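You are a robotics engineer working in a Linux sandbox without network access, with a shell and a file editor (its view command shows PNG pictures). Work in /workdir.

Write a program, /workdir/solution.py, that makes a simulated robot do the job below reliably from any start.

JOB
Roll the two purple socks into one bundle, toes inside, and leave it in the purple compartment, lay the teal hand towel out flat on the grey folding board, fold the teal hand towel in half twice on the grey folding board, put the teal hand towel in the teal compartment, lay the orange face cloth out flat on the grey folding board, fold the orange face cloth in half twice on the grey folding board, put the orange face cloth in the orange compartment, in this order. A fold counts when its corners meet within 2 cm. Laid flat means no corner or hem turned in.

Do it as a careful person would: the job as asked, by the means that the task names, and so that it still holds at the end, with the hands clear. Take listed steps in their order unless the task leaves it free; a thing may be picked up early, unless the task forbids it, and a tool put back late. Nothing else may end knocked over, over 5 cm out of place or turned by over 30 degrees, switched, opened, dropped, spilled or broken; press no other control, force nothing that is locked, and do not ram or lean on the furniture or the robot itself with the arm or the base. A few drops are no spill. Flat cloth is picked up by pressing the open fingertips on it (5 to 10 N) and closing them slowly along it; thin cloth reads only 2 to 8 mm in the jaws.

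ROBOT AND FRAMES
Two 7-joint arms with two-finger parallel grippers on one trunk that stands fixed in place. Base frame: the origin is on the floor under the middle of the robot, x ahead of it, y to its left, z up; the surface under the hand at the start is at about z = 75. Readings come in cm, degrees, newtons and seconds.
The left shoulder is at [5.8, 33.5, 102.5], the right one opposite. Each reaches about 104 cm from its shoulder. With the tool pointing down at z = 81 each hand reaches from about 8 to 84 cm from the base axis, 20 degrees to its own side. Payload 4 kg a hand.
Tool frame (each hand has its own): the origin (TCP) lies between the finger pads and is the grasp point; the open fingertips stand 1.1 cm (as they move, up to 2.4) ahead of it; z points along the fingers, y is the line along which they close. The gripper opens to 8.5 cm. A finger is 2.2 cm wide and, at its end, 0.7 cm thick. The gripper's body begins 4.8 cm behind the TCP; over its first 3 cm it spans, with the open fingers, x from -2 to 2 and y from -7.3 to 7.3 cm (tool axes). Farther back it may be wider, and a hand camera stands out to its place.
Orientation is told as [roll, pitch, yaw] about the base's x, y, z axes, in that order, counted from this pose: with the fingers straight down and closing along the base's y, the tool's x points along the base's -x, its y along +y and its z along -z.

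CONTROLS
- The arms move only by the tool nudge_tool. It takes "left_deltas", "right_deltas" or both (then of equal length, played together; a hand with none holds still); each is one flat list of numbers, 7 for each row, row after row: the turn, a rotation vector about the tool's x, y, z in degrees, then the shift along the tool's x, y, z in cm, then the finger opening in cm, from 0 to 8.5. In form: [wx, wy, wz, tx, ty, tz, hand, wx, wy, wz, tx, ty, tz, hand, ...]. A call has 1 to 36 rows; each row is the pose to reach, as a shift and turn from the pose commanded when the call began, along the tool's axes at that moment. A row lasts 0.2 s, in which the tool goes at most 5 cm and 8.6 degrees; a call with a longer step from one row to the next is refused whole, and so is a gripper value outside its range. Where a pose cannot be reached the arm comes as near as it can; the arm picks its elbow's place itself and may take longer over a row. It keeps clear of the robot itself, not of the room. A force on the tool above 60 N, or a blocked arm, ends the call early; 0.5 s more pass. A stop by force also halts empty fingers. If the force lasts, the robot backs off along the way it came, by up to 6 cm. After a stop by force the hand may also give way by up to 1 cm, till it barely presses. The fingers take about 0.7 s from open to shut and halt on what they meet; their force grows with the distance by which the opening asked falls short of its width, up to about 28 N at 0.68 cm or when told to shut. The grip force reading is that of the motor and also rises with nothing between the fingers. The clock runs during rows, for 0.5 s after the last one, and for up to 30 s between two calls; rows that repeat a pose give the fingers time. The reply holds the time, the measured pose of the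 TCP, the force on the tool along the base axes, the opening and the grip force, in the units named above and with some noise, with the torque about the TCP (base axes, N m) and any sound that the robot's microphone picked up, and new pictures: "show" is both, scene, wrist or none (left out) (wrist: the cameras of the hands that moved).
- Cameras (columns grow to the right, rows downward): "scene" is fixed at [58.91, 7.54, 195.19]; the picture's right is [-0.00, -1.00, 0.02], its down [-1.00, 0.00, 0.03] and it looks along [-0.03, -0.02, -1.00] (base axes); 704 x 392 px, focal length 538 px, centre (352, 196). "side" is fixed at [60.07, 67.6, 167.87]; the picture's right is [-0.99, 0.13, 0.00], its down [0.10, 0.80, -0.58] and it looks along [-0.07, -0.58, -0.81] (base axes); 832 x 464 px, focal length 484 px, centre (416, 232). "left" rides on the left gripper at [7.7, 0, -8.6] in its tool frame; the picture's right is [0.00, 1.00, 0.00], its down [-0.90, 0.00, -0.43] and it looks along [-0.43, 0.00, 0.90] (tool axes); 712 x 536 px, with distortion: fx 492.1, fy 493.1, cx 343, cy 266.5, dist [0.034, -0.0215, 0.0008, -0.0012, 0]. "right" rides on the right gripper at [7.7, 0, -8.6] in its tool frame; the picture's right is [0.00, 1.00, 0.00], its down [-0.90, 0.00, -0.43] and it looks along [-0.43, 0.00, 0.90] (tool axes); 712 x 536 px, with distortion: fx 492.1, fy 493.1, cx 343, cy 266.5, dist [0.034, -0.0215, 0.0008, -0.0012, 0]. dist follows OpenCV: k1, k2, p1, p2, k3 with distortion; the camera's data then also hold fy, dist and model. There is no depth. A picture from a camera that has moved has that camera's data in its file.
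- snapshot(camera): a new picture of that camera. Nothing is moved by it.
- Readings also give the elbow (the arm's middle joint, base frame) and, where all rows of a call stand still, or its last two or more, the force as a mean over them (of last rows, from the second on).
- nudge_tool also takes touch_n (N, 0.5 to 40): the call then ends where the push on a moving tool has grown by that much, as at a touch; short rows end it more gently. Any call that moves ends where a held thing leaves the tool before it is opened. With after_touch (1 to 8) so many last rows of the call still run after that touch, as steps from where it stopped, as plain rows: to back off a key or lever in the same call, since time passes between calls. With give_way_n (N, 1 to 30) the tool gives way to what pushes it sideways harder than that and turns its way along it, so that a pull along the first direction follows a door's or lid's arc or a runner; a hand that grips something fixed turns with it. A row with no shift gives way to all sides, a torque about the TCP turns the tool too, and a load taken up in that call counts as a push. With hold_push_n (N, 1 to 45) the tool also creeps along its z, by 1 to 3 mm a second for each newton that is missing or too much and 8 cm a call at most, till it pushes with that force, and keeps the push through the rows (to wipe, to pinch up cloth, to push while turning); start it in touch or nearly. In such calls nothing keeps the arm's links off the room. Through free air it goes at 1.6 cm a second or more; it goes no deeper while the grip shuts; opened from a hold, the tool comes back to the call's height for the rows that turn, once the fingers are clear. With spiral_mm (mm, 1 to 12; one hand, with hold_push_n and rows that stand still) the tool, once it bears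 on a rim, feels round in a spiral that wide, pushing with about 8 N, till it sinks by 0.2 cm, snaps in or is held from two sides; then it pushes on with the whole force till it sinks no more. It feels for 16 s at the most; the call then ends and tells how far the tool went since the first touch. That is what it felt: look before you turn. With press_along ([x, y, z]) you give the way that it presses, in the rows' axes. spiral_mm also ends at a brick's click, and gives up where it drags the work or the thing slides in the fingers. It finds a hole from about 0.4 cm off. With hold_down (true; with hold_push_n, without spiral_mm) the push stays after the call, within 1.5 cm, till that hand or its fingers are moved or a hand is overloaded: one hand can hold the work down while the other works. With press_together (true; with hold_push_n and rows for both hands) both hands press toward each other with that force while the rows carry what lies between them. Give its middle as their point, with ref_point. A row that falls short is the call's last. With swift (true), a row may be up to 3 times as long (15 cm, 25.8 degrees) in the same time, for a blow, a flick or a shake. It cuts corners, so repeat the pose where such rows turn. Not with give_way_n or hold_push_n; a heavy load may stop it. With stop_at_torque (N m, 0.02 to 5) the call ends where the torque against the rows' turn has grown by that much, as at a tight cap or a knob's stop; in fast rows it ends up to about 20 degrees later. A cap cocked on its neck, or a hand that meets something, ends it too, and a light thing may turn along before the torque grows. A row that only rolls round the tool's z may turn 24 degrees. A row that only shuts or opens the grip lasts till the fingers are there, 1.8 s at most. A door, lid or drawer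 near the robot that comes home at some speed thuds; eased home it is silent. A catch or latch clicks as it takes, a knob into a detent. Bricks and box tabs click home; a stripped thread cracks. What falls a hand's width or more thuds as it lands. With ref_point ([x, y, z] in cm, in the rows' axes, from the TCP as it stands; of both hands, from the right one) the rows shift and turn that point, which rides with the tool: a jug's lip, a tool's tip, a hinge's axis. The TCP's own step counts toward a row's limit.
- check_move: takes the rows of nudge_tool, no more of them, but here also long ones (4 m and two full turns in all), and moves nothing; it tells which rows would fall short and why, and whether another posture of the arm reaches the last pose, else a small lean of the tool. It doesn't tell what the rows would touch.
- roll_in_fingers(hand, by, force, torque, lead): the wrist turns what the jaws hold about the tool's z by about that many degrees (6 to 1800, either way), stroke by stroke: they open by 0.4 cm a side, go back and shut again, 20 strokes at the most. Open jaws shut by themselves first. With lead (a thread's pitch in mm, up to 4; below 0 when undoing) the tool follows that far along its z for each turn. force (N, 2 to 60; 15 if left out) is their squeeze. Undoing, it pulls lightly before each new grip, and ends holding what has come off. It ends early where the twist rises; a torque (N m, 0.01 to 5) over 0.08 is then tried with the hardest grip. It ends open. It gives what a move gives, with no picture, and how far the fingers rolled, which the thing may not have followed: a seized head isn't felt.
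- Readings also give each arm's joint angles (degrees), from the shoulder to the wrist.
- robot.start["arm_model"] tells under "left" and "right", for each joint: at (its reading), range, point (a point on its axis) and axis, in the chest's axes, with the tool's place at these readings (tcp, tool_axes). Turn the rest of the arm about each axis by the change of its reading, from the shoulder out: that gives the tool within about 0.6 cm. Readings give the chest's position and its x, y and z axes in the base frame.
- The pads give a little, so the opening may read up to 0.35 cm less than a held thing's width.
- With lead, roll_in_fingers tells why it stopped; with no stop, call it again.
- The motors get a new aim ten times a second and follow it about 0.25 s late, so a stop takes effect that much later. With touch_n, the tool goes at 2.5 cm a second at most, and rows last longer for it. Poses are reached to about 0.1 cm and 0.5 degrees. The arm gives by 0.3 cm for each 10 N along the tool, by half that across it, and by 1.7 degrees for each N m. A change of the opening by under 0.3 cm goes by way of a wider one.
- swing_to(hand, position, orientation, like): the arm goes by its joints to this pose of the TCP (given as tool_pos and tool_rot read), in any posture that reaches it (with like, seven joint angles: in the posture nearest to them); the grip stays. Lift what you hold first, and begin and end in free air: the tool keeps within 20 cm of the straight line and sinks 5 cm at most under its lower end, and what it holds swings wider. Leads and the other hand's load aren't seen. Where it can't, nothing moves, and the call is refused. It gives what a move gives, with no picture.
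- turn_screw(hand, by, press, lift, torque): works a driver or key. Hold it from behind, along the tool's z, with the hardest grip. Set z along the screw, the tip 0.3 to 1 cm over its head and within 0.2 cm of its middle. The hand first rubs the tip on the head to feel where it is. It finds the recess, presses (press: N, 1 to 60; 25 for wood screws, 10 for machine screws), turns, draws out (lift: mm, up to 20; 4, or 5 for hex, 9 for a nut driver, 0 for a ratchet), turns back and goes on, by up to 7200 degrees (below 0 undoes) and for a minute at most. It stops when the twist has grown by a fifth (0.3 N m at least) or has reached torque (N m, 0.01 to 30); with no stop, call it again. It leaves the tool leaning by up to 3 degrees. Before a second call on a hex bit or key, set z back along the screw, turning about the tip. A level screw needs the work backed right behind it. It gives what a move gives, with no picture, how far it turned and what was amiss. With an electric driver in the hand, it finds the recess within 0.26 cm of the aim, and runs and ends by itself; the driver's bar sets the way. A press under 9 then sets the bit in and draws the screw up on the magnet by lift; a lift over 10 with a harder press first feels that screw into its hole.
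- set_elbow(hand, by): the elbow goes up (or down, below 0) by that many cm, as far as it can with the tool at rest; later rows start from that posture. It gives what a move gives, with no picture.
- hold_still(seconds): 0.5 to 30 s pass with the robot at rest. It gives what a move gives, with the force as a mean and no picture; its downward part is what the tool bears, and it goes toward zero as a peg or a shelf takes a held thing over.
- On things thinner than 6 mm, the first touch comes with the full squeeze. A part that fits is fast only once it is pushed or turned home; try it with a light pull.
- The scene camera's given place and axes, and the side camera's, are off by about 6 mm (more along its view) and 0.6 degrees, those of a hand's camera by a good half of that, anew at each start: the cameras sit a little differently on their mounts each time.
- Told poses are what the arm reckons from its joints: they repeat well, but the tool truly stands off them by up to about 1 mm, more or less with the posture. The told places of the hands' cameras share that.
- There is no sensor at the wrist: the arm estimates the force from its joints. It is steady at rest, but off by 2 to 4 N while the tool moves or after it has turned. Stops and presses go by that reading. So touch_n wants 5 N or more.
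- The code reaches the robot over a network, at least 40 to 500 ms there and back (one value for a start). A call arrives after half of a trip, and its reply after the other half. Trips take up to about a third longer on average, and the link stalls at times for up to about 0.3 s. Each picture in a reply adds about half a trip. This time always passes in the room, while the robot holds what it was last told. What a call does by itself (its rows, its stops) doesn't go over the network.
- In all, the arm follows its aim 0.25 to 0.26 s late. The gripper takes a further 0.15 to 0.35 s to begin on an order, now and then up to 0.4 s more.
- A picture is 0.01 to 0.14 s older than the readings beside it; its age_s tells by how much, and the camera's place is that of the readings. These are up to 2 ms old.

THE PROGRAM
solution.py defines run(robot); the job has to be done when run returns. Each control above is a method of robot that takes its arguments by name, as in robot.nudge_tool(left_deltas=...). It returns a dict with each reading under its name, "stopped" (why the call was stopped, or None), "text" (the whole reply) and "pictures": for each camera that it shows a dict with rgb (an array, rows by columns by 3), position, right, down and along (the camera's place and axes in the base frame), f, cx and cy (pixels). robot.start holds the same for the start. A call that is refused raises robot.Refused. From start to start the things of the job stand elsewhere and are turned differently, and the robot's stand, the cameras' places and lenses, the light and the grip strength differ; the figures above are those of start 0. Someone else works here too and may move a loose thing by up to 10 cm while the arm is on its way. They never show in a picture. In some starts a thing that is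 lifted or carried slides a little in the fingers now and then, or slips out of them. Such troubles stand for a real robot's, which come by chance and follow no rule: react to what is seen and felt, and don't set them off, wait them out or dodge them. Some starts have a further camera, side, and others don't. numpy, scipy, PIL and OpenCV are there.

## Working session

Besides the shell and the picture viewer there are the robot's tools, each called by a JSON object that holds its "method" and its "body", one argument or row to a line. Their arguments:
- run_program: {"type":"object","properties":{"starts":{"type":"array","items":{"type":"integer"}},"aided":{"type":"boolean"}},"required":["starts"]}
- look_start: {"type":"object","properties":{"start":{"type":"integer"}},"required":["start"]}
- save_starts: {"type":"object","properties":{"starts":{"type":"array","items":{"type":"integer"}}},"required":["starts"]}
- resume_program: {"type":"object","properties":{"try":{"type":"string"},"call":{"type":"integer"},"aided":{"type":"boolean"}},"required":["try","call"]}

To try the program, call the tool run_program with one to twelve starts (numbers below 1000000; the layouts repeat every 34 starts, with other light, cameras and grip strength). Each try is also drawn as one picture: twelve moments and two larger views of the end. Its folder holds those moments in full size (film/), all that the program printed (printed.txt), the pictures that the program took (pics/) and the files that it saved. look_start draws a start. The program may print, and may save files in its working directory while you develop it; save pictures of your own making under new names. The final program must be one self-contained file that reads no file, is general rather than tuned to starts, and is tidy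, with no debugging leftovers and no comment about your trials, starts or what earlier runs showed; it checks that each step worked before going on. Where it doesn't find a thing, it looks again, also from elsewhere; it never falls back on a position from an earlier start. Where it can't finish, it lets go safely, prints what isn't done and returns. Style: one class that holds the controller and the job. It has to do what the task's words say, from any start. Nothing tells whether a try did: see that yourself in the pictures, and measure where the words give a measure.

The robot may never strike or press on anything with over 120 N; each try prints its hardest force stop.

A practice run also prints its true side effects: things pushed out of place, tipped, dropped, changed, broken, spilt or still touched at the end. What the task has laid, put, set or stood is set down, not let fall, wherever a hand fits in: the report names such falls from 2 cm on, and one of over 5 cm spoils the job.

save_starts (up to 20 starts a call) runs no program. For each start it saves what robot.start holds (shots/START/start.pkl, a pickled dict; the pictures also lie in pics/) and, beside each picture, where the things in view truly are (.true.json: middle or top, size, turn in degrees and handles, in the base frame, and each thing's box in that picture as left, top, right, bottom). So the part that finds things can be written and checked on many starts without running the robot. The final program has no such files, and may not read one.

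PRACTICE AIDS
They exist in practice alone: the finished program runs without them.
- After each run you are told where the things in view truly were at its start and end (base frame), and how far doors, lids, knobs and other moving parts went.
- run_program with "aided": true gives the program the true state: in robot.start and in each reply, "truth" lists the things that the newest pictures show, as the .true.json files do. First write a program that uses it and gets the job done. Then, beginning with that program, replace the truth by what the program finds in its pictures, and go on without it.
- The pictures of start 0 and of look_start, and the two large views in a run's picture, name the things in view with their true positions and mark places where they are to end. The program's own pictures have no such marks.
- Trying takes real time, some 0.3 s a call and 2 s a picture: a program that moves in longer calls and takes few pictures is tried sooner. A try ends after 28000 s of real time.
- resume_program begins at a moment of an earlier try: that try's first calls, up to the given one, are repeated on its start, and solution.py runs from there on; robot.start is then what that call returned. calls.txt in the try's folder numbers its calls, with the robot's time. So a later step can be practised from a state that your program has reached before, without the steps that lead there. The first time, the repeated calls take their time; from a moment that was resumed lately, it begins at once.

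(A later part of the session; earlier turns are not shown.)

```bash
cd /workdir/dev; cat d_socks.py e_cloth.py
```

```text
    # Socks

    @staticmethod
    def sock_ends(mask):
        """The toe and the cuff of a sock: for each the middle of the end and the direction into the sock."""
        points, ends = GRID[mask][::3], []
        end = points.mean(0)
        for _ in range(2):
            end = points[np.argmax(np.linalg.norm(points - end, axis=1))]
            near = points[np.linalg.norm(points - end, axis=1) < 17]
            inward = unit(near.mean(0) - end)
            for _ in range(5):
                depth = (near - end) @ inward
                first, second = (near[np.abs(depth - k) < 1.5].mean(0) for k in (6, 12))
                inward = unit(second - first)
            depth = (near - first) @ inward
            ends.append((np.sum(depth < depth.min() + 2), first + depth.min() * inward, inward))
        return [end[1:] for end in sorted(ends, key=lambda end: end[0])]

    def stack_socks(self):
        """Lay the farther sock on the nearer one; gives the toe end and the heading of the foot."""
        for _ in range(5):
            self.look(0.3)
            purple = self.coloured('purple')
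            socks = blobs(purple & AT_BOARD, 120)
            if not socks:
                continue
            if len(socks) == 1:
                toe, _ = self.sock_ends(socks[0])
                return toe[0], heading(toe[1])
            lower, upper = sorted(socks[:2], key=lambda mask: U[mask].mean())
            carry = GRID[lower].mean(0) - GRID[upper].mean(0)
            moves = []
            for source, goal, depth in zip(self.sock_ends(upper), self.sock_ends(lower), (5.5, 2.5)):
                aside = 2.6 * np.sign(np.cross(source[1], carry)[2])
                places = [end + depth * inward + aside * np.cross(UP, inward) for end, inward in (source, goal)]
                moves.append((*places, heading(source[1]), wrap(heading(goal[1]) - heading(source[1]))))
            moves = dict(zip(HANDS, sorted(moves, key=lambda m: -m[0][1])))
            grips = {h: (at(source, 0.3), attitude(self.wrist_yaw(h, along + 90, 180)), 2.5, 0 * UP)
                     for h, (source, _, along, _) in moves.items()}
            if self.pinch(grips, ('purple', purple)):
                paths = {}
                for h, (_, goal, _, twist) in moves.items():
                    axes = turn(UP, twist) @ grips[h][1]
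                    paths[h] = [(self.pos(h) + 4 * UP,), self.fit(h, at(goal, 4.2), axes), self.fit(h, at(goal, 1.0), axes)]
                self.move(paths, step=2.5)
            self.let_go(HANDS)
        raise GaveUp('the socks could not be laid on each other')

    def roll_socks(self, rear, course):
        """Turn the toe end over and over toward the cuffs; gives the bundle's place and the heading of the last turn."""
        hand = 'left' if way(course)[1] > 0 else 'right'
        anchor, turns = vec(np.clip(self.local(56, 0, 0)[0], -9, -4), -6 * SIDE[hand], 0), 0
        for _ in range(14):
            def square(course, lean=0.0):
                return attitude(course + 90 * SIDE[hand], lean, course + 180)

            view = at(rear + 4 * way(course) + 1.5 * way(course + 90 * SIDE[hand]), 15)
            self.travel({h: (*self.fit(h, view, square(course)), OPEN) if h == hand else self.park(h) for h in HANDS}, show='wrist')
            self.need_pictures([hand])
            self.chart([hand], 0.8)
            socks = blobs(self.coloured('purple') & AT_BOARD, 20)
            if not socks:
                self.look(0.8)
                socks = blobs(self.coloured('purple') & AT_BOARD, 20)
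                if not socks:
                    break
            points, ahead, across = GRID[socks[0]], way(course), way(course + 90)
            near = points[np.linalg.norm(points - rear, axis=1) < 6 + max(6, np.linalg.norm(points - rear, axis=1).min())] - rear
            depth = near @ ahead
            rear = rear + np.percentile(depth, 1) * ahead + (near[depth < np.percentile(depth, 1) + 3] @ across).mean() * across
            reach, width = 4.5 + 0.5 * turns, min(4.5 + 0.4 * turns, 7.5)
            hinge = rear + reach * ahead
            onward = (np.abs(np.linalg.norm(points - hinge, axis=1) - 7) < 1) & ((points - hinge) @ ahead > 2)
            if np.percentile((points - rear) @ ahead, 99) < reach + 4:
                return points.mean(0), course
            bend = np.clip(wrap(heading(points[onward].mean(0) - hinge) - course), -25, 25) if onward.sum() > 100 else 0.0
            if not self.pinch({hand: (rear + (width / 2 - 1) * ahead, square(course), width, 0 * UP)}, push=6):
                self.let_go([hand])
                continue
            back = -np.clip((hinge - anchor) @ ahead, 0, reach) * ahead if abs(course) < 80 else 0 * UP
            held, hinge, onto = self.tip(hand) + back, hinge + back, way(course + bend)
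            self.move({hand: [(self.pos(hand) + back + 1.2 * UP,),
                              self.fit(hand, at(0.6 * held + 0.4 * hinge, 0.6 * reach), square(course)),
                              self.fit(hand, at(hinge + 0.5 * onto, reach - 0.5), square(course + bend / 2, 8)),
                              self.fit(hand, at(hinge + (reach - 2) * onto, 0.5 + 0.3 * turns), square(course + bend, 15)), ()]}, step=2)
            self.let_go([hand], self.state[hand + '_opening'] + 2, 0.25 * UP, 3 * onto)
            rear, course, turns = hinge, course + bend, turns + 1
        raise GaveUp('the socks could not be rolled up')

    def stow_socks(self, place, course):
        """Carry the bundle to its compartment and set it down on its loose end."""
        goal = self.bins['purple'].mean(0)
        for _ in range(4):
            hand = self.nearer_hand(place, goal)
            self.look_at(hand, place, 2.0, 32)
            purple = self.coloured('purple')
            parts = blobs(purple & AT_BOARD, 20)
            if not parts:
                continue
            place = GRID[parts[0]].mean(0)
            yaw = self.wrist_yaw(hand, course + 90, 180)
            if not self.pinch({hand: (at(place, 0.3), attitude(yaw), OPEN, 0 * UP)}, push=5):
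                self.let_go([hand], OPEN)
                continue
            twist = wrap(90 - course, 0, 180)
            axes, trail = attitude(yaw + twist), way(course + twist)
            self.move({hand: [(self.pos(hand) + 8 * UP,), self.fit(hand, at(goal + 4 * trail, 8), axes),
                              self.fit(hand, at(goal + 2.5 * trail, 3.5), axes), self.fit(hand, at(goal, FLOOR + 0.4), axes), ()]}, step=3)
            self.let_go([hand], 7.0)
            self.look_at(hand, goal + vec(0, 4 * SIDE[hand], 0), 0.5, 30)
            return
        raise GaveUp('the sock bundle could not be put in its compartment')

    # Laying a cloth flat

    def cloth(self, colour):
        """The mask of the cloth where it lies on the board, or None."""
        parts = blobs(self.coloured(colour) & AT_BOARD, 40)
        return parts[0] if parts else None

    def corners(self, colour, mask):
        """The pointed places of an outline, each with the chance that it is one of the cloth's own corners.

        An own corner is square, lies far out, has plain cloth behind it and no deep shadow beside it, as a fold has.
        """
        rim, found = outline(mask), []
        creases = GRID[morph(mask, cv2.MORPH_ERODE, 0.5) & (self.crease > 0.3)]
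        unseen = GRID[morph(mask, cv2.MORPH_DILATE, 0.3) & ~(self.seen & AT_BOARD)]
        tangent, light = np.roll(rim, -4, 0) - np.roll(rim, 4, 0), ndimage.gaussian_filter(self.plan.mean(-1), 0.7)
        outward = np.cross(tangent / (np.linalg.norm(tangent, axis=1)[:, None] + 1e-9), UP)
        shade = light[cell(rim + 0.2 * outward)] - light[cell(rim + 0.9 * outward)]
        ahead, behind = np.roll(rim, -18, 0) - rim, np.roll(rim, 18, 0) - rim
        angles = np.degrees(np.arctan2(np.cross(ahead, behind)[:, 2], (ahead * behind).sum(1))) % 360
        middle = GRID[mask].mean(0)
        for i in np.flatnonzero((angles == ndimage.minimum_filter1d(angles, 31, mode='wrap')) & (angles < 140)):
            around, beside = np.roll(rim, -i, 0) - rim[i], np.roll(shade, -i)
            edges = [unit(around[s * 28] - around[s * 6]) for s in (1, -1)]
            spread, point = (abs(wrap(heading(a) - heading(b))) for a, b in (edges, around[[5, -5]]))
            plain = np.sort(np.r_[np.linalg.norm(creases - rim[i], axis=1), [6.0] * 9])[8]
            cut = (np.linalg.norm(unseen - rim[i], axis=1) < 1.5).any()
            odds = (0.86 + 0.56 * min(plain, 3.5) + 5.5 * length(rim[i] - middle) / np.hypot(*CLOTH_SIZE[colour]) - 1.3 * cut
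                    - 0.011 * abs(spread - 86) - 0.035 * point - 1.8 * (np.median(beside[12:42]) + np.median(beside[-42:-12])))
            found.append({'index': i, 'place': rim[i], 'inward': unit(edges[0] + edges[1]), 'plain': plain, 'held': False,
                          'hems': [heading(around[s * 50] - around[s * 6]) for s in (1, -1)], 'merit': 1 / (1 + np.exp(-odds))})
        return found

    def fetch(self, colour):
        """Lift the cloth out of the tray, or from where it lies, and trail it onto the board."""
        for attempt in range(5):
            place = self.find_heap(colour)
            if place is None:
                continue
            hand = self.nearer_hand(place)
            self.look_at(hand, place + vec(0, 6 * SIDE[hand], 0), 0.5, 34)
            shown = self.coloured(colour)
            parts = [m for m in blobs(shown, 40) if length(GRID[m].mean(0) - place) < 15]
            if not parts:
                continue
            points = GRID[morph(parts[0], cv2.MORPH_ERODE, 2.6 + 0.5 * attempt)]
            if not len(points):
                continue
            spot = points[np.argmax(points @ way(heading(-at(np.sign(points.mean(0)), 0))))]
            if self.pinch({hand: (at(spot, FLOOR + 0.6), attitude(90 * SIDE[hand]), 4.0, 0 * UP)}, (colour, shown)):
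                self.trail(hand, colour)
                return
            self.let_go([hand])
        raise GaveUp(f'the {colour} cloth could not be picked up')

    def find_heap(self, colour):
        """Roughly where a cloth lies away from the board and the compartments."""
        sorter = np.mean(list(self.bins.values()), (0, 1))
        elsewhere = np.linalg.norm(GRID - sorter, axis=-1) > 27
        hand = self.nearer_hand(-sorter)
        self.look_at(hand, vec(0, 41 * SIDE[hand], 0), 0.5, 40)
        parts = blobs(self.coloured(colour) & elsewhere, 40)
        return GRID[parts[0]].mean(0) if parts else None

    def trail(self, hand, colour):
        """Let the cloth hang from one hand, then lay it across the board, low end first."""
        other = HANDS[hand == 'left']
        self.travel({other: self.park(other)})
        hang, side = np.hypot(*CLOTH_SIZE[colour]) - 4, SIDE[hand]
        axes, start = attitude(90 * side, 20, -90 * side), self.tip(hand)
        end = min(hang / 2 - 1, 17.0)
        path = [at(start, max(start[2], 18)), vec(-2, start[1], hang), vec(-2, (end - hang + 5) * side, hang + 1)]
        laying = [vec(-2, (end - hang + 7) * side, hang - 6), vec(-2, (end - 6) * side, 7), vec(-2, end * side, 1.2)]
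        self.move({hand: [self.fit(hand, p, axes) for p in path] + [(), ()] + [self.fit(hand, p, axes) for p in laying]})
        self.last_held, self.missed = [self.tip(hand)], []
        self.let_go([hand], 4.0)

    def misses(self, place):
        return sum(length(place - p) < 4 for p in self.missed)

    def pick_pair(self, colour, mask):
        """Two corners by which to hang the cloth, at best the ends of a long edge; and whether that edge lies free."""
        rim, (long, short) = outline(mask), CLOTH_SIZE[colour]
        corners = [c for c in self.corners(colour, mask) if -MAT[0] - 3 < c['place'][0] < MAT[0] + 1]
        nearly_flat = area(mask) > 0.78 * long * short
        for place in self.last_held if corners and not nearly_flat else []:
            corner = min(corners, key=lambda c: length(c['place'] - place) - 3 * c['merit'])
            corner['held'] |= length(corner['place'] - place) < 7
        curtain = len(self.last_held) == 2
        diagonal = curtain and length(self.last_held[0] - self.last_held[1]) > long - 2
        best = (-np.inf, None)
        for one in corners:
            for other in corners:
                chord = other['place'] - one['place']
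                span, along = length(chord), unit(chord)
                arc = np.roll(rim, -one['index'], 0)[:(other['index'] - one['index']) % len(rim)]
                if length(chord + 4.2 * (other['inward'] - one['inward'])) < 14 or 2 * len(arc) > len(rim):
                    continue
                misfit, held = abs(0.1 * len(arc) - long), one['held'] + other['held']
                edge = misfit < 4 and np.abs(np.cross(arc - one['place'], along)[:, 2]).max() < 4.5
                score = (0, 0.6 * diagonal, -4)[held] - 0.14 * min(misfit, 15) - 2.5 * np.clip(span - long - nearly_flat, 0, 2)
                score += 2.3 * curtain * along[1] ** 2 - 0.9 * (long > short + 5 and abs(span - short) < 2.5)
                for corner, course in ((one, heading(chord)), (other, heading(-chord))):
                    score += 3 * corner['merit'] - 0.03 * min([45] + [abs(wrap(hem - course)) for hem in corner['hems']])
                    score -= 1.5 * self.misses(corner['place']) + 0.25 * nearly_flat * max(4.5 - corner['plain'], 0)
                if score > best[0]:
                    best = score, (one, other, edge)
        return best[1]

    def edge_grip(self, point, inward, yaw, depth, cant, sideways=None):
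        """A grip with one finger off the cloth's edge at point and the other on the cloth."""
        spare = 0.9
        axes = tilt(heading(inward), cant) @ attitude(yaw, 0 if sideways is None else 12, 0 if sideways is None else heading(sideways))
        return at(point + (depth - spare) / 2 * inward, 0.25), axes, depth + spare, (depth + spare) / 2 * inward

    def spread(self, colour, one, other, edge):
        """Hang the cloth taut between both hands and lay it down like a curtain."""
        long, short = CLOTH_SIZE[colour]
        inward = heading(other['place'] - one['place']) + 90
        held = dict(zip(HANDS, sorted((one, other), key=lambda c: -c['place'][1])))
        line, grips = heading(held['left']['place'] - held['right']['place']), {}
        for h, corner in held.items():
            yaw, along, misses = line - 90 + 90 * SIDE[h], line + 90 + 90 * SIDE[h], self.misses(corner['place'])
            bend = min((wrap(hem - along) for hem in corner['hems']), key=abs)
            if edge and corner['merit'] > 0.6 and corner['plain'] > 3.5 and abs(bend) < 30 and not misses:
                grips[h] = self.edge_grip(corner['place'] + 1.6 * way(along + bend), way(inward + bend), yaw + bend, 2.4, 4, way(along + bend))
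            else:
                spot = corner['place'] + (4.2 + 0.7 * misses) * corner['inward']
                grips[h] = at(spot, 0.6), attitude(yaw, 12, along), min(4.8 + 1.5 * misses, 8), 0 * UP
        gap = length(grips['left'][0] - grips['right'][0])
        for h, (tip, axes, width, shift) in grips.items():
            grips[h] = tip, tilt(line + 90 + 90 * SIDE[h], np.clip(3 * (20 - gap), 0, 18)) @ axes, width, shift

        def carry(*stations, **options):
            return self.move({h: [self.fit(h, centre + SIDE[h] * span / 2 * way(line),
                                           attitude(line - 90 + 90 * SIDE[h], np.clip(72 - 3 * span, 12, 30), line + 90 + 90 * SIDE[h]))
                                  for centre, line, span in stations] + [()] for h in HANDS}, **options)

        if self.pinch(grips, (colour, self.coloured(colour))):
            self.move({h: [(self.pos(h) + 3 * UP,), (), ()] for h in HANDS}, step=1.5)
        if not all(map(self.holds, HANDS)):
            self.missed += [held[h]['place'] for h in HANDS if not self.holds(h)]
            self.move({h: [(self.pos(h) - np.clip(self.tip(h)[2] - 1.5, 0, 2.5) * self.holds(h) * UP,)] for h in HANDS})
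            self.let_go(HANDS, 4.5)
            return
        centre, span = (self.tip('left') + self.tip('right')) / 2, max(length(self.tip('left') - self.tip('right')) - 2, 14)
        hang, v = short - 1.5 if edge else short + 5, np.clip(self.local(60, 0, 0)[1], long / 2 - 19.5, 19.5 - long / 2) * 0.7
        high = vec(4, v, hang + 6)
        carry((at(centre, 9), line, span), ((at(centre, 9) + high) / 2, (line + 90) / 2, span), (high, 90, span))
        most = long - 2.5 if edge else np.hypot(long, short) - 5
        if all(map(self.holds, HANDS)) and most > span:
            self.move({h: [(self.pos(h) + vec(0, SIDE[h] * (most - span) / 2, 0),)] for h in HANDS}, step=0.4, touch_n=5, retries=0)
        span = length(self.tip('left') - self.tip('right'))
        self.note('span', span)
        for h in HANDS:
            if self.holds(h) and not all(map(self.holds, HANDS)):
                self.trail(h, colour)
                return
        end = -12.5 if edge else -11.0
        profile = ((11.5, hang + 5), (11.5, hang), (-2.5, 9.5), (end + 2, 2.6), (end, 0.7))
        carry(*[(vec(u, v, z), 90, min(span - 1, 36)) for u, z in profile], step=3)
        self.last_held, self.missed = [vec(end, v + SIDE[h] * span / 2, 0) for h in HANDS], []
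        self.let_go(HANDS, 3.6, vec(-1.8, 0, 0))

    def lies_flat(self, colour, mask):
        """Whether the cloth shows whole with sharp corners, square to the board, long side across, and all on the board."""
        long, short = CLOTH_SIZE[colour]
        corners, rim = box(mask), outline(mask)
        sides = np.linalg.norm(corners - np.roll(corners, -1, 0), axis=1)
        blunt = []
        for corner in corners:
            around = np.roll(rim, -np.argmin(np.linalg.norm(rim - corner, axis=1)), 0) - corner
            blunt.append(abs(wrap(heading(around[22]) - heading(around[-22]))))
        self.note('sides', sides, area(mask), np.array(blunt), corners[:, :2].ravel())
        return (area(mask) > 0.955 * long * short and np.abs(sides - (long, short, long, short)).max() < 1.4 and max(blunt) < 112
                and abs(wrap(heading(corners[0] - corners[1]) - 90)) < 12 and corners[:, 0].max() < 15
                and (np.abs(corners[:, :2]) < np.add(MAT, 0.6)).all())

    def flatten(self, colour):
        """Spread the cloth until it lies flat; gives its corners."""
        for _ in range(30):
            self.look(0.5)
            mask = self.cloth(colour)
            if mask is None:
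                self.fetch(colour)
            elif self.lies_flat(colour, mask):
                self.last_held, self.missed = [], []
                return box(mask)
            else:
                pair = self.pick_pair(colour, mask)
                if pair is None or len(self.missed) > 3:
                    self.shake_out(colour, mask)
                else:
                    self.spread(colour, *pair)
        raise GaveUp(f'the {colour} cloth could not be laid flat')

    def shake_out(self, colour, mask):
        """Lift the cloth by one corner and trail it anew."""
        corner = max(self.corners(colour, mask), key=lambda c: c['merit'] - 0.4 * self.misses(c['place']) - 0.1 * max(c['place'][0] - 13, 0))
        misses = self.misses(corner['place'])
        spot = corner['place'] + (4.2 + 0.7 * misses) * corner['inward']
        hand = self.nearer_hand(spot, 0 * UP)
        other = HANDS[hand == 'left']
        self.travel({other: self.park(other)})
        if self.pinch({hand: (at(spot, 0.6), attitude(90 * SIDE[hand]), min(4.8 + 1.5 * misses, 8), 0 * UP)}):
            self.trail(hand, colour)
        else:
            self.missed.append(corner['place'])
            self.let_go([hand], 4.5)
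```

```bash
cd /workdir/dev; cat f_fold.py g_job.py dev.py e8.py
```

```text
    # Folding

    def top_corner(self, mask, corner, outward):
        """The corner of the uppermost layer, bounded by the shadows along its hems, near a corner of the outline."""
        near = mask & (np.linalg.norm(GRID - corner, axis=-1) < 11)
        crease = ndimage.gaussian_filter(self.crease, 1.0)
        plain = near & (crease < np.median(crease[near]) + 0.125)
        middle = blobs(morph(plain, cv2.MORPH_OPEN, 1.3), 5)
        if not middle:
            return corner - 5 * outward
        points = GRID[ndimage.binary_dilation(middle[0], iterations=12, mask=plain)]
        return points[np.argmax(points @ outward)] + 0.4 * outward

    def layer_corners(self, mask, expected, drag, outward):
        """Where the corners of a pile of layers lie, the lowest first.

        The uppermost is seen; the others follow it by their shares in drag, and are bounded by the outline.
        outward holds the two directions in which the pile's corner faces.
        """
        rim, diagonal = outline(mask), unit(outward.sum(0))
        corner = rim[np.argmax(rim @ diagonal)]
        layers = expected + np.outer(drag, self.top_corner(mask, corner, diagonal) - expected[-1])
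        for direction in outward:
            reach, out = np.max(rim[np.linalg.norm(rim - corner, axis=1) < 3.5] @ direction), layers @ direction
            bounded = np.minimum(out[:-1], reach)
            if reach > out[-1] + 0.4:
                bounded[np.argmax(out[:-1])] = reach
            layers[:-1] += np.outer(bounded - out[:-1], direction)
        return layers

    def turn_over(self, grips, goals, cant, height):
        """Carry the held edges in an arc to their goals and let them lie down."""
        paths = {}
        for h, goal in goals.items():
            start = at(self.tip(h), 0)
            course, rise = unit(goal - start), length(goal - start) / 2
            axes = tilt(heading(course), -cant) @ grips[h][1]
            paths[h] = [self.fit(h, start + f * (goal - start) + (z * rise + f * height) * UP, axes)
                        for f, z in ((0.08, 0.3), (0.3, 0.72), (0.55, 0.82), (0.8, 0.52), (0.95, 0.16), (1, 0))] + [()]
        self.move(paths, step=2.5, show='wrist')
        self.note('put')
        self.let_go(list(goals), 3.6, 1.7 * course)

    def stroke(self, strokes, z):
        """Slide the upper layers along with closed fingertips; strokes: for each hand the spot and the shift."""
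        poses = {h: self.fit(h, at(spot, z), attitude(90 * SIDE[h], 12 * (len(strokes) - 1), -90 * SIDE[h])) for h, (spot, _) in strokes.items()}
        self.travel({h: (poses[h][0] + 4 * UP, poses[h][1], 0) if h in poses else self.park(h) for h in HANDS})
        self.move({h: [poses[h]] for h in poses}, step=1.5)
        self.move({h: [()] * 4 + [(self.pos(h) + shift + 0.3 * unit(shift),), (), ()] for h, (_, shift) in strokes.items()},
                  step=0.4, hold_push_n=self.P['push'])
        self.move({h: [(self.pos(h) + 1 * UP,), (self.pos(h) + 6 * UP,)] for h in poses})

    def fold_first(self, colour, flat, lead):
        """Bring the two far corners onto the near ones, shifted by lead; whether it could take them."""
        grips, goals = {}, {}
        for h, (far, near, far_other, near_other) in zip(HANDS, (flat[[3, 0, 2, 1]], flat[[2, 1, 3, 0]])):
            inward, along = unit(near - far), unit(far_other - far)
            grips[h] = self.edge_grip(far + 1.6 * along, inward, wrap(heading(inward) - 180) + 90 * SIDE[h], 2.7, 4, along)
            goals[h] = near + lead + 1.6 * unit(near_other - near) - 1.8 * inward
        if not self.pinch(grips, (colour, self.coloured(colour))):
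            self.let_go(HANDS)
            return False
        self.note('pinched')
        self.turn_over(grips, goals, 4, 1.0)
        return True

    def true_up_first(self, colour, flat, lead):
        """Stroke the halved cloth till its corners meet; gives the pair of corners at each end, or None."""
        pairs = [np.array([corner, corner]) for corner in flat[:2]]
        for strokes_left in range(4, -1, -1):
            self.look(1.0, (flat[0] + vec(2, -1.5, 0), flat[1] + vec(2, 1.5, 0)), 36)
            mask = self.cloth(colour)
            if mask is None or not self.has_size(mask, colour, (1, 0.5)):
                return None
            strokes = {}
            for k, h in enumerate(HANDS):
                outward = facing(flat, k)
                lower, upper = pairs[k] = self.layer_corners(mask, pairs[k], (0, 1), outward)
                if length(lower + lead - upper) > 0.7:
                    strokes[h] = upper - 3 * outward.sum(0), lower + lead - upper
            gap = max(map(widest, pairs))
            self.note('first', np.array(pairs)[..., :2].ravel(), gap)
            if gap > 6:
                return None
            if not strokes or not strokes_left:
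                return pairs if gap < 1.8 else None
            self.stroke(strokes, 0.9)

    def has_size(self, mask, colour, shares):
        """Whether a mask is an oblong whose sides are about these shares of the cloth's."""
        corners, sides = box(mask), np.multiply(CLOTH_SIZE[colour], shares)
        found = np.linalg.norm(corners - np.roll(corners, -1, 0), axis=1).reshape(2, 2).mean(0)
        return np.abs(found - sides).max() < 3.5 and area(mask) > 0.85 * np.prod(found)

    def fold_second(self, colour, flat, pairs, stay):
        """Bring one end of the halved cloth onto the other (stay: 0 where the left end stays, 1 for the right)."""
        way_of, hand, other = self.P['second'], HANDS[1 - stay], HANDS[stay]
        ends = [pair.mean(0) - way_of['aside'] * facing(flat, k)[0] for k, pair in enumerate(pairs)]
        inward = unit(ends[stay] - ends[1 - stay])
        start, goal = (ends[k] + ((pairs[k][0] - ends[k]) @ inward) * inward for k in (1 - stay, stay))
        yaw = wrap(heading(inward) + 90, 150 * SIDE[hand], 180)
        grips = {hand: self.edge_grip(start, inward, yaw, way_of['depth'], way_of['cant'])}
        shown = self.coloured(colour)
        self.travel({other: self.park(other)})
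        if not self.pinch(grips, (colour, shown)):
            self.let_go([hand])
            return False
        self.note('pinched')
        self.turn_over(grips, {hand: goal - way_of['short'] * inward}, way_of['cant'], 1.8)
        return True

    def true_up_second(self, colour, flat, pairs, stay):
        """Stroke the quartered cloth till its four corners meet; gives the widest gap between them."""
        hand, outward = HANDS[stay], facing(flat, stay)
        lower, upper = pairs[stay]
        skew = (facing(flat, 1 - stay) @ (pairs[1 - stay][1] - pairs[1 - stay][0]) + (-0.5, 1.7)) @ outward
        layers, drag = np.array([lower, upper, lower + skew, lower]), (0, 0, 1, 1)
        shifts = [vec(a, b) @ outward for a in np.arange(-4, 4.1, 0.2) for b in np.arange(-4, 4.1, 0.2)]

        def drag_of(shift):
            return DRAG_OUT if shift @ outward[1] > -0.3 else DRAG_BACK

        for strokes_left in range(3, -1, -1):
            self.look_at(hand, lower - (2, 3) @ outward, 1.6, 36)
            mask = self.cloth(colour)
            if mask is None or not self.has_size(mask, colour, (0.5, 0.5)):
                return np.inf
            layers = self.layer_corners(mask, layers, drag, outward)
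            shift = min(shifts, key=lambda s: widest(layers + np.outer(drag_of(s), s)) + 0.1 * length(s))
            gap, drag = widest(layers), drag_of(shift)
            self.note('second', layers[:, :2].ravel(), gap, shift)
            if gap < 1.3 or gap > 6 or widest(layers + np.outer(drag, shift)) > gap - 0.3 or not strokes_left:
                return gap
            self.stroke({hand: (layers[-1] - self.P['spot'] * outward.sum(0), shift)}, 1.9)

    def fold(self, colour, flat, stay):
        """Fold the flat cloth in half twice; gives the widest gap between its corners."""
        lead = self.P['lead'] * facing(flat, stay)[1]
        if not self.fold_first(colour, flat, lead):
            return np.inf
        for _ in range(3):
            pairs = self.true_up_first(colour, flat, lead)
            if pairs is None:
                break
            if self.fold_second(colour, flat, pairs, stay):
                return self.true_up_second(colour, flat, pairs, stay)
        return np.inf

    # Putting a cloth away

    def view_compartment(self, colour):
        """Chart a compartment from above, following it if the sorter has been moved."""
        hand = self.nearer_hand(self.bins[colour].mean(0))
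        self.look_at(hand, self.bins[colour].mean(0) + vec(0, 5 * SIDE[hand], 0), FLOOR + 0.7, 42)

    def stow_cloth(self, colour, stay):
        """Take the folded cloth by its four corners together, carry it hanging and lay it in its compartment."""
        way_of, hand = self.P['stow'], HANDS[stay]
        for _ in range(3):
            mask = self.cloth(colour)
            if mask is None or not self.has_size(mask, colour, (0.5, 0.5)):
                return False
            packet = box(mask)
            outward = facing(packet, stay)
            inward = -unit(outward.sum(0))
            spot, yaw = packet[stay] + way_of['depth'] * inward, wrap(heading(inward), 150 * SIDE[hand], 180)
            if self.pinch({hand: (at(spot, 0.2), attitude(yaw), way_of['width'], 0 * UP)}, (colour, self.coloured(colour)), push=way_of['push']):
                break
            self.let_go([hand], OPEN)
            self.look_at(hand, packet[stay] - (2, 3) @ outward, 1.6, 36)
        else:
            return False
        self.note('pinched')
        walls, tail = self.bins[colour], packet[2 + stay] - spot
        twist = wrap(heading(facing(walls, stay)[0]) - heading(outward[0]))
        spare = max(length(walls[0] - walls[1]) - length(packet[0] - packet[1]) - 6, 0) / 2
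        goal = walls.mean(0) + turn(UP, twist) @ (spot - packet.mean(0)) + (0.3, spare) @ facing(walls, stay)
        hang, swerve = length(tail), 0.7 * wrap(heading(tail) - heading(inward))
        lifting = [at(spot + f * tail, z * hang) for f, z in ((0.02, 0.25), (0.2, 0.6), (0.5, 0.9))] + [at(spot + 0.6 * tail, hang + 4)]
        self.move({hand: [self.fit(hand, p, attitude(yaw)) for p in lifting] + [()]}, step=2, show='both')
        self.note('hanging')
        tail, axes = turn(UP, twist) @ tail, attitude(yaw + twist + swerve)
        if self.holds(hand):
            self.move({hand: [self.fit(hand, at(goal + 0.75 * tail, hang + 4), axes), ()]}, step=2)
        if self.holds(hand):
            laying = ((0.75, 0.95), (0.45, 0.72), (0.22, 0.45), (0.08, 0.2), (0, 0))
            self.move({hand: [self.fit(hand, at(goal + f * tail, FLOOR + 0.4 + z * hang), axes) for f, z in laying] + [()]}, step=2, show='both')
        held = self.holds(hand)
        self.note('put')
        self.let_go([hand], way_of['open'])
        self.view_compartment(colour)
        return held

    # The job

    def put_socks_away(self):
        self.stow_socks(*self.roll_socks(*self.stack_socks()))

    def put_cloth_away(self, colour):
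        stay = HANDS.index(self.nearer_hand(self.bins[colour].mean(0)))
        for tries_left in range(3, -1, -1):
            gap = self.fold(colour, self.flatten(colour), stay)
            if gap < (self.P['accept'] if tries_left else 4) and self.stow_cloth(colour, stay):
                return
        raise GaveUp(f'the {colour} cloth could not be folded and put in its compartment')

    def clear_hands(self):
        """Set down on the board whatever is held and take both hands out of the way."""
        holding = [h for h in HANDS if self.holds(h)]
        if holding:
            self.move({h: [self.fit(h, vec(-4, 10 * SIDE[h], z), self.rot(h)) for z in (max(self.tip(h)[2], 10), 2)] for h in holding})
            self.let_go(holding, 6.0)
        self.travel({h: self.park(h) for h in HANDS})

    def run(self):
        left = ['the purple socks', 'the teal hand towel', 'the orange face cloth']
        try:
            self.survey()
            self.find_sorter()
            self.put_socks_away()
            left.pop(0)
            for colour in CLOTH_SIZE:
                self.put_cloth_away(colour)
                left.pop(0)
        except (GaveUp, self.robot.Refused) as trouble:
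            print(f'Stopped: {trouble}. Not done: {", ".join(left)}.')
        if self.bins:
            self.clear_hands()

import time, json, traceback
NAMES = {'teal': 'teal hand towel', 'orange': 'orange face cloth', 'purple': 'purple sock'}
class Dev(Job):
    def __init__(s, robot):
        s.t0 = time.time(); s.f = open('log.txt', 'w'); s.j = open('data.jsonl', 'w'); s.k = 0; s.n = 0; s.tr = {}; s.what = 'purple'; s.fresh = False; s.stage = ''
        super().__init__(robot)
        s.keep(robot.start)
    def keep(s, r):
        new = {}
        for t in r.get('truth') or []:
            new.setdefault(t['name'] + ('T' if 'top' in t else ''), []).append(t)
        s.tr.update(new)
    def L(s, p): return (np.array(p, float) - s.origin) @ s.axes
    def true(s): return [dict(c=np.round(s.L(t['own_corners']), 2).tolist(), open=t['lies_open'], top=round(t['top_z'] - s.origin[2], 2)) for t in s.tr.get(NAMES[s.what], [])]
    def log(s, *a):
        with np.printoptions(precision=1, suppress=True, linewidth=250):
            print('[%5.1f %4d #%d]' % (s.state['clock'], time.time() - s.t0, s.n), *a, file=s.f, flush=True)
    def record(s, tag, **kw):
        T = s.true(); print(json.dumps(dict(tag=tag, stage=s.stage, what=s.what, k=s.k, n=s.n, true=T, P=getattr(s, 'P', None), **kw), default=lambda x: np.asarray(x).tolist()), file=s.j, flush=True)
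        for t in T: s.log('TRUE', tag, 'd%d' % s.k, np.round(t['c'], 1).tolist(), 'open', t['open'], 'top %.1f' % t['top'])
    def note(s, tag, *a):
        s.log('NOTE', tag, *a)
        if tag == 'first' and s.true(): c = np.array(s.true()[0]['c'])[s.order]; s.log('F1ERR', (c[3] - c[0])[:2], (c[2] - c[1])[:2], 'true', c[[0, 3, 1, 2], :2].ravel())
        if tag == 'second' and s.true(): c = np.array(s.true()[0]['c'])[s.order][[1, 2, 3, 0]]; s.log('F2ERR', (c[1:] - c[0])[:, :2].ravel(), 'spread %.2f' % spreadof(c), 'true', c[:, :2].ravel())
        if tag in ('put', 'pinched', 'hanging'):
            for c, p in s.state['pictures'].items(): s.save(s.stage + tag + '_' + c, p['rgb'])
            s.record(tag, tips={h: s.tip(h) for h in HANDS}, opening={h: s.state[h + '_opening'] for h in HANDS})
    def call(s, name, **args):
        r = super().call(name, **args); s.n += 1; s.keep(r)
        hs = [h for h in HANDS if h + '_deltas' in args or args.get('hand') == h]
        o = [' .', name[:5], ','.join(k for k in args if not k.endswith('deltas'))]
        for h in hs:
            o += [len(args.get(h + '_deltas', [])) // 7, h[0], s.pos(h), 'F', np.round(r[h + '_force']).astype(int), 'o%.2f' % r[h + '_opening'], 'j', ','.join('%d' % j for j in r[h + '_joint angles'])]
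        s.log(*o)
        for l in r['text'].split('\n'):
            if l and not l.startswith(('stops so far', 'left_', 'right_', 'clock', 'chest', 'left joints', 'right joints', 'taken')): s.log('   !', l[:170])
        return r
    def save(s, tag, rgb, ext='jpg'):
        s.k += 1; cv2.imwrite('d%03d_%s.%s' % (s.k, tag, ext), np.ascontiguousarray(rgb[:, :, ::-1]))
    def save_plan(s, tag, v=0):
        s.ks = int(np.clip((64 - v - 27) / CELL, 0, 1280 - 540)); cv2.imwrite('c%03d.png' % (s.k + 1), np.clip(s.crease * 100, 0, 255).astype('u1')[:, s.ks:s.ks + 540])
        j = int(np.clip((64 - v - 27) / CELL, 0, 1280 - 540))
        s.save(s.stage + tag, (np.clip(np.exp(s.plan) * 128, 1, 255) * s.seen[..., None]).astype('u1')[:, j:j + 540], 'png'); s.record(tag, col=j)
    def look(s, *a, **k): super().look(*a, **k); s.save_plan('look')
    def look_at(s, hand, target, *a, **k): super().look_at(hand, target, *a, **k); s.save_plan('at', target[1])
    def moved(s, *a):
        m = super().moved(*a)
        if m: s.log('MOVED'); s.save_plan('moved', s.tip(a[0][0])[1])
        return m
    def pinch(s, *a, **k):
        ok = super().pinch(*a, **k)
        if not ok:
            s.log('PINCH FAILED')
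            for c, p in s.state['pictures'].items(): s.save('failed_' + c, p['rgb'])
        return ok
    def pick_pair(s, colour, mask):
        p = super().pick_pair(colour, mask)
        if p: s.log('pair', p[0]['place'][:2], '%.2f' % p[0]['merit'], p[0]['held'], p[1]['place'][:2], '%.2f' % p[1]['merit'], p[1]['held'], p[2]); s.record('pair', pair=[p[0]['place'], p[1]['place']], edge=p[2], held=s.last_held, missed=s.missed)
        return p
    def survey(s):
        super().survey()
        b = s.tr.get('grey folding boardT', [None])[0]
        s.log('SURVEY score %.2f' % s.spot_score, 'fit', np.round(s.fitted.x, 2).tolist(), 'rms %.3f' % np.sqrt(np.mean(s.fitted.fun[12:] ** 2)), len(s.fitted.fun))
        if b: s.log('BOARD ERR', np.round(s.L(b['top']), 2).tolist(), round(wrap(b['yaw'] + 90 - heading(s.axes[:, 0])), 2))
    def find_sorter(s):
        super().find_sorter()
        for c, k in s.bins.items(): s.log('BIN', c, k.mean(0)[:2], k[:, :2].ravel())
    def clear(s):
        s.pinch({'left': (vec(0, 10, .3), attitude(0), 5.5, 0 * UP), 'right': (vec(7, -10, .3), attitude(0), 5.5, 0 * UP)})
        s.move({'left': [(vec(-4, 14, 30), attitude(20, 10, 0)), (vec(-4, 66, 30), attitude(60, 20, 45)), (None, None, 5), (), ()], 'right': [(vec(-6, -18, 26), attitude(0, 10, 0)), (vec(-12, -70, 26), attitude(-30)), (None, None, 5), (), ()]})
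def true_corners(s): return np.array(s.true()[0]['c'])
def spreadof(c): return np.linalg.norm(c[:, None, :2] - c[None, :, :2], axis=-1).max()
def true_corners(s): return np.array(s.true()[0]['c'])
def spreadof(c): return np.linalg.norm(c[:, None, :2] - c[None, :, :2], axis=-1).max()
def draw(rng):
    c = lambda *a: a[rng.integers(len(a))]
    d = c(3.0, 3.6)
    return dict(lead=c(.5, 1.0), second=dict(depth=d, cant=8, short=round(d - c(1.4, 2.0), 1), aside=c(2.2, 3.5, 5.5)), push=c(2, 3), spot=c(2, 3),
                stow=dict(depth=c(2.4, 3.2), width=8.5, push=5, open=c(5.5, 4)), accept=4)
class Full(Dev):
    def stack_socks(s): s.stage = 'stack'; return super().stack_socks()
    def roll_socks(s, *a): s.stage = 'roll'; return super().roll_socks(*a)
    def stow_socks(s, *a): s.stage = 'sstow'; return super().stow_socks(*a)
    def put_cloth_away(s, colour): s.what = colour; s.log('CLOTH', colour); super().put_cloth_away(colour); s.log('DONE', colour)
    def fetch(s, colour): s.stage = 'fetch'; super().fetch(colour); s.stage = 'flat'
    def flatten(s, colour):
        s.stage = 'flat'; s.P = draw(s.rng); K = super().flatten(colour); s.log('FLAT', colour, 'P', s.P)
        if s.true(): c0 = true_corners(s); s.order = [int(np.argmin(np.linalg.norm(c0 - k, axis=1))) for k in K]
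        return K
    def fold_first(s, *a): s.stage = 'f1'; return super().fold_first(*a)
    def fold_second(s, *a): s.stage = 'f2'; return super().fold_second(*a)
    def stroke(s, strokes, z): s.record('stroke', strokes=strokes); s.log('STROKE', {h: np.round(x[1][:2], 1).tolist() for h, x in strokes.items()}); super().stroke(strokes, z)
    def stow_cloth(s, colour, stay):
        s.stage = 'stow'; ok = super().stow_cloth(colour, stay)
        if s.true(): c = true_corners(s)[s.order][[1, 2, 3, 0]]; s.log('STOWERR', ok, (c[1:] - c[0])[:, :2].ravel(), 'spread %.2f' % spreadof(c), 'at', c[0])
        return ok
    def call(s, name, **args):
        if s.state['clock'] > 1500: raise GaveUp('practice time limit')
        return super().call(name, **args)
def run(robot):
    s = Full(robot); s.rng = np.random.default_rng(int(abs(robot.start['pictures']['scene']['position'][1]) * 100))
    try: s.run(); s.log('END')
    except Exception: s.log(traceback.format_exc())
```

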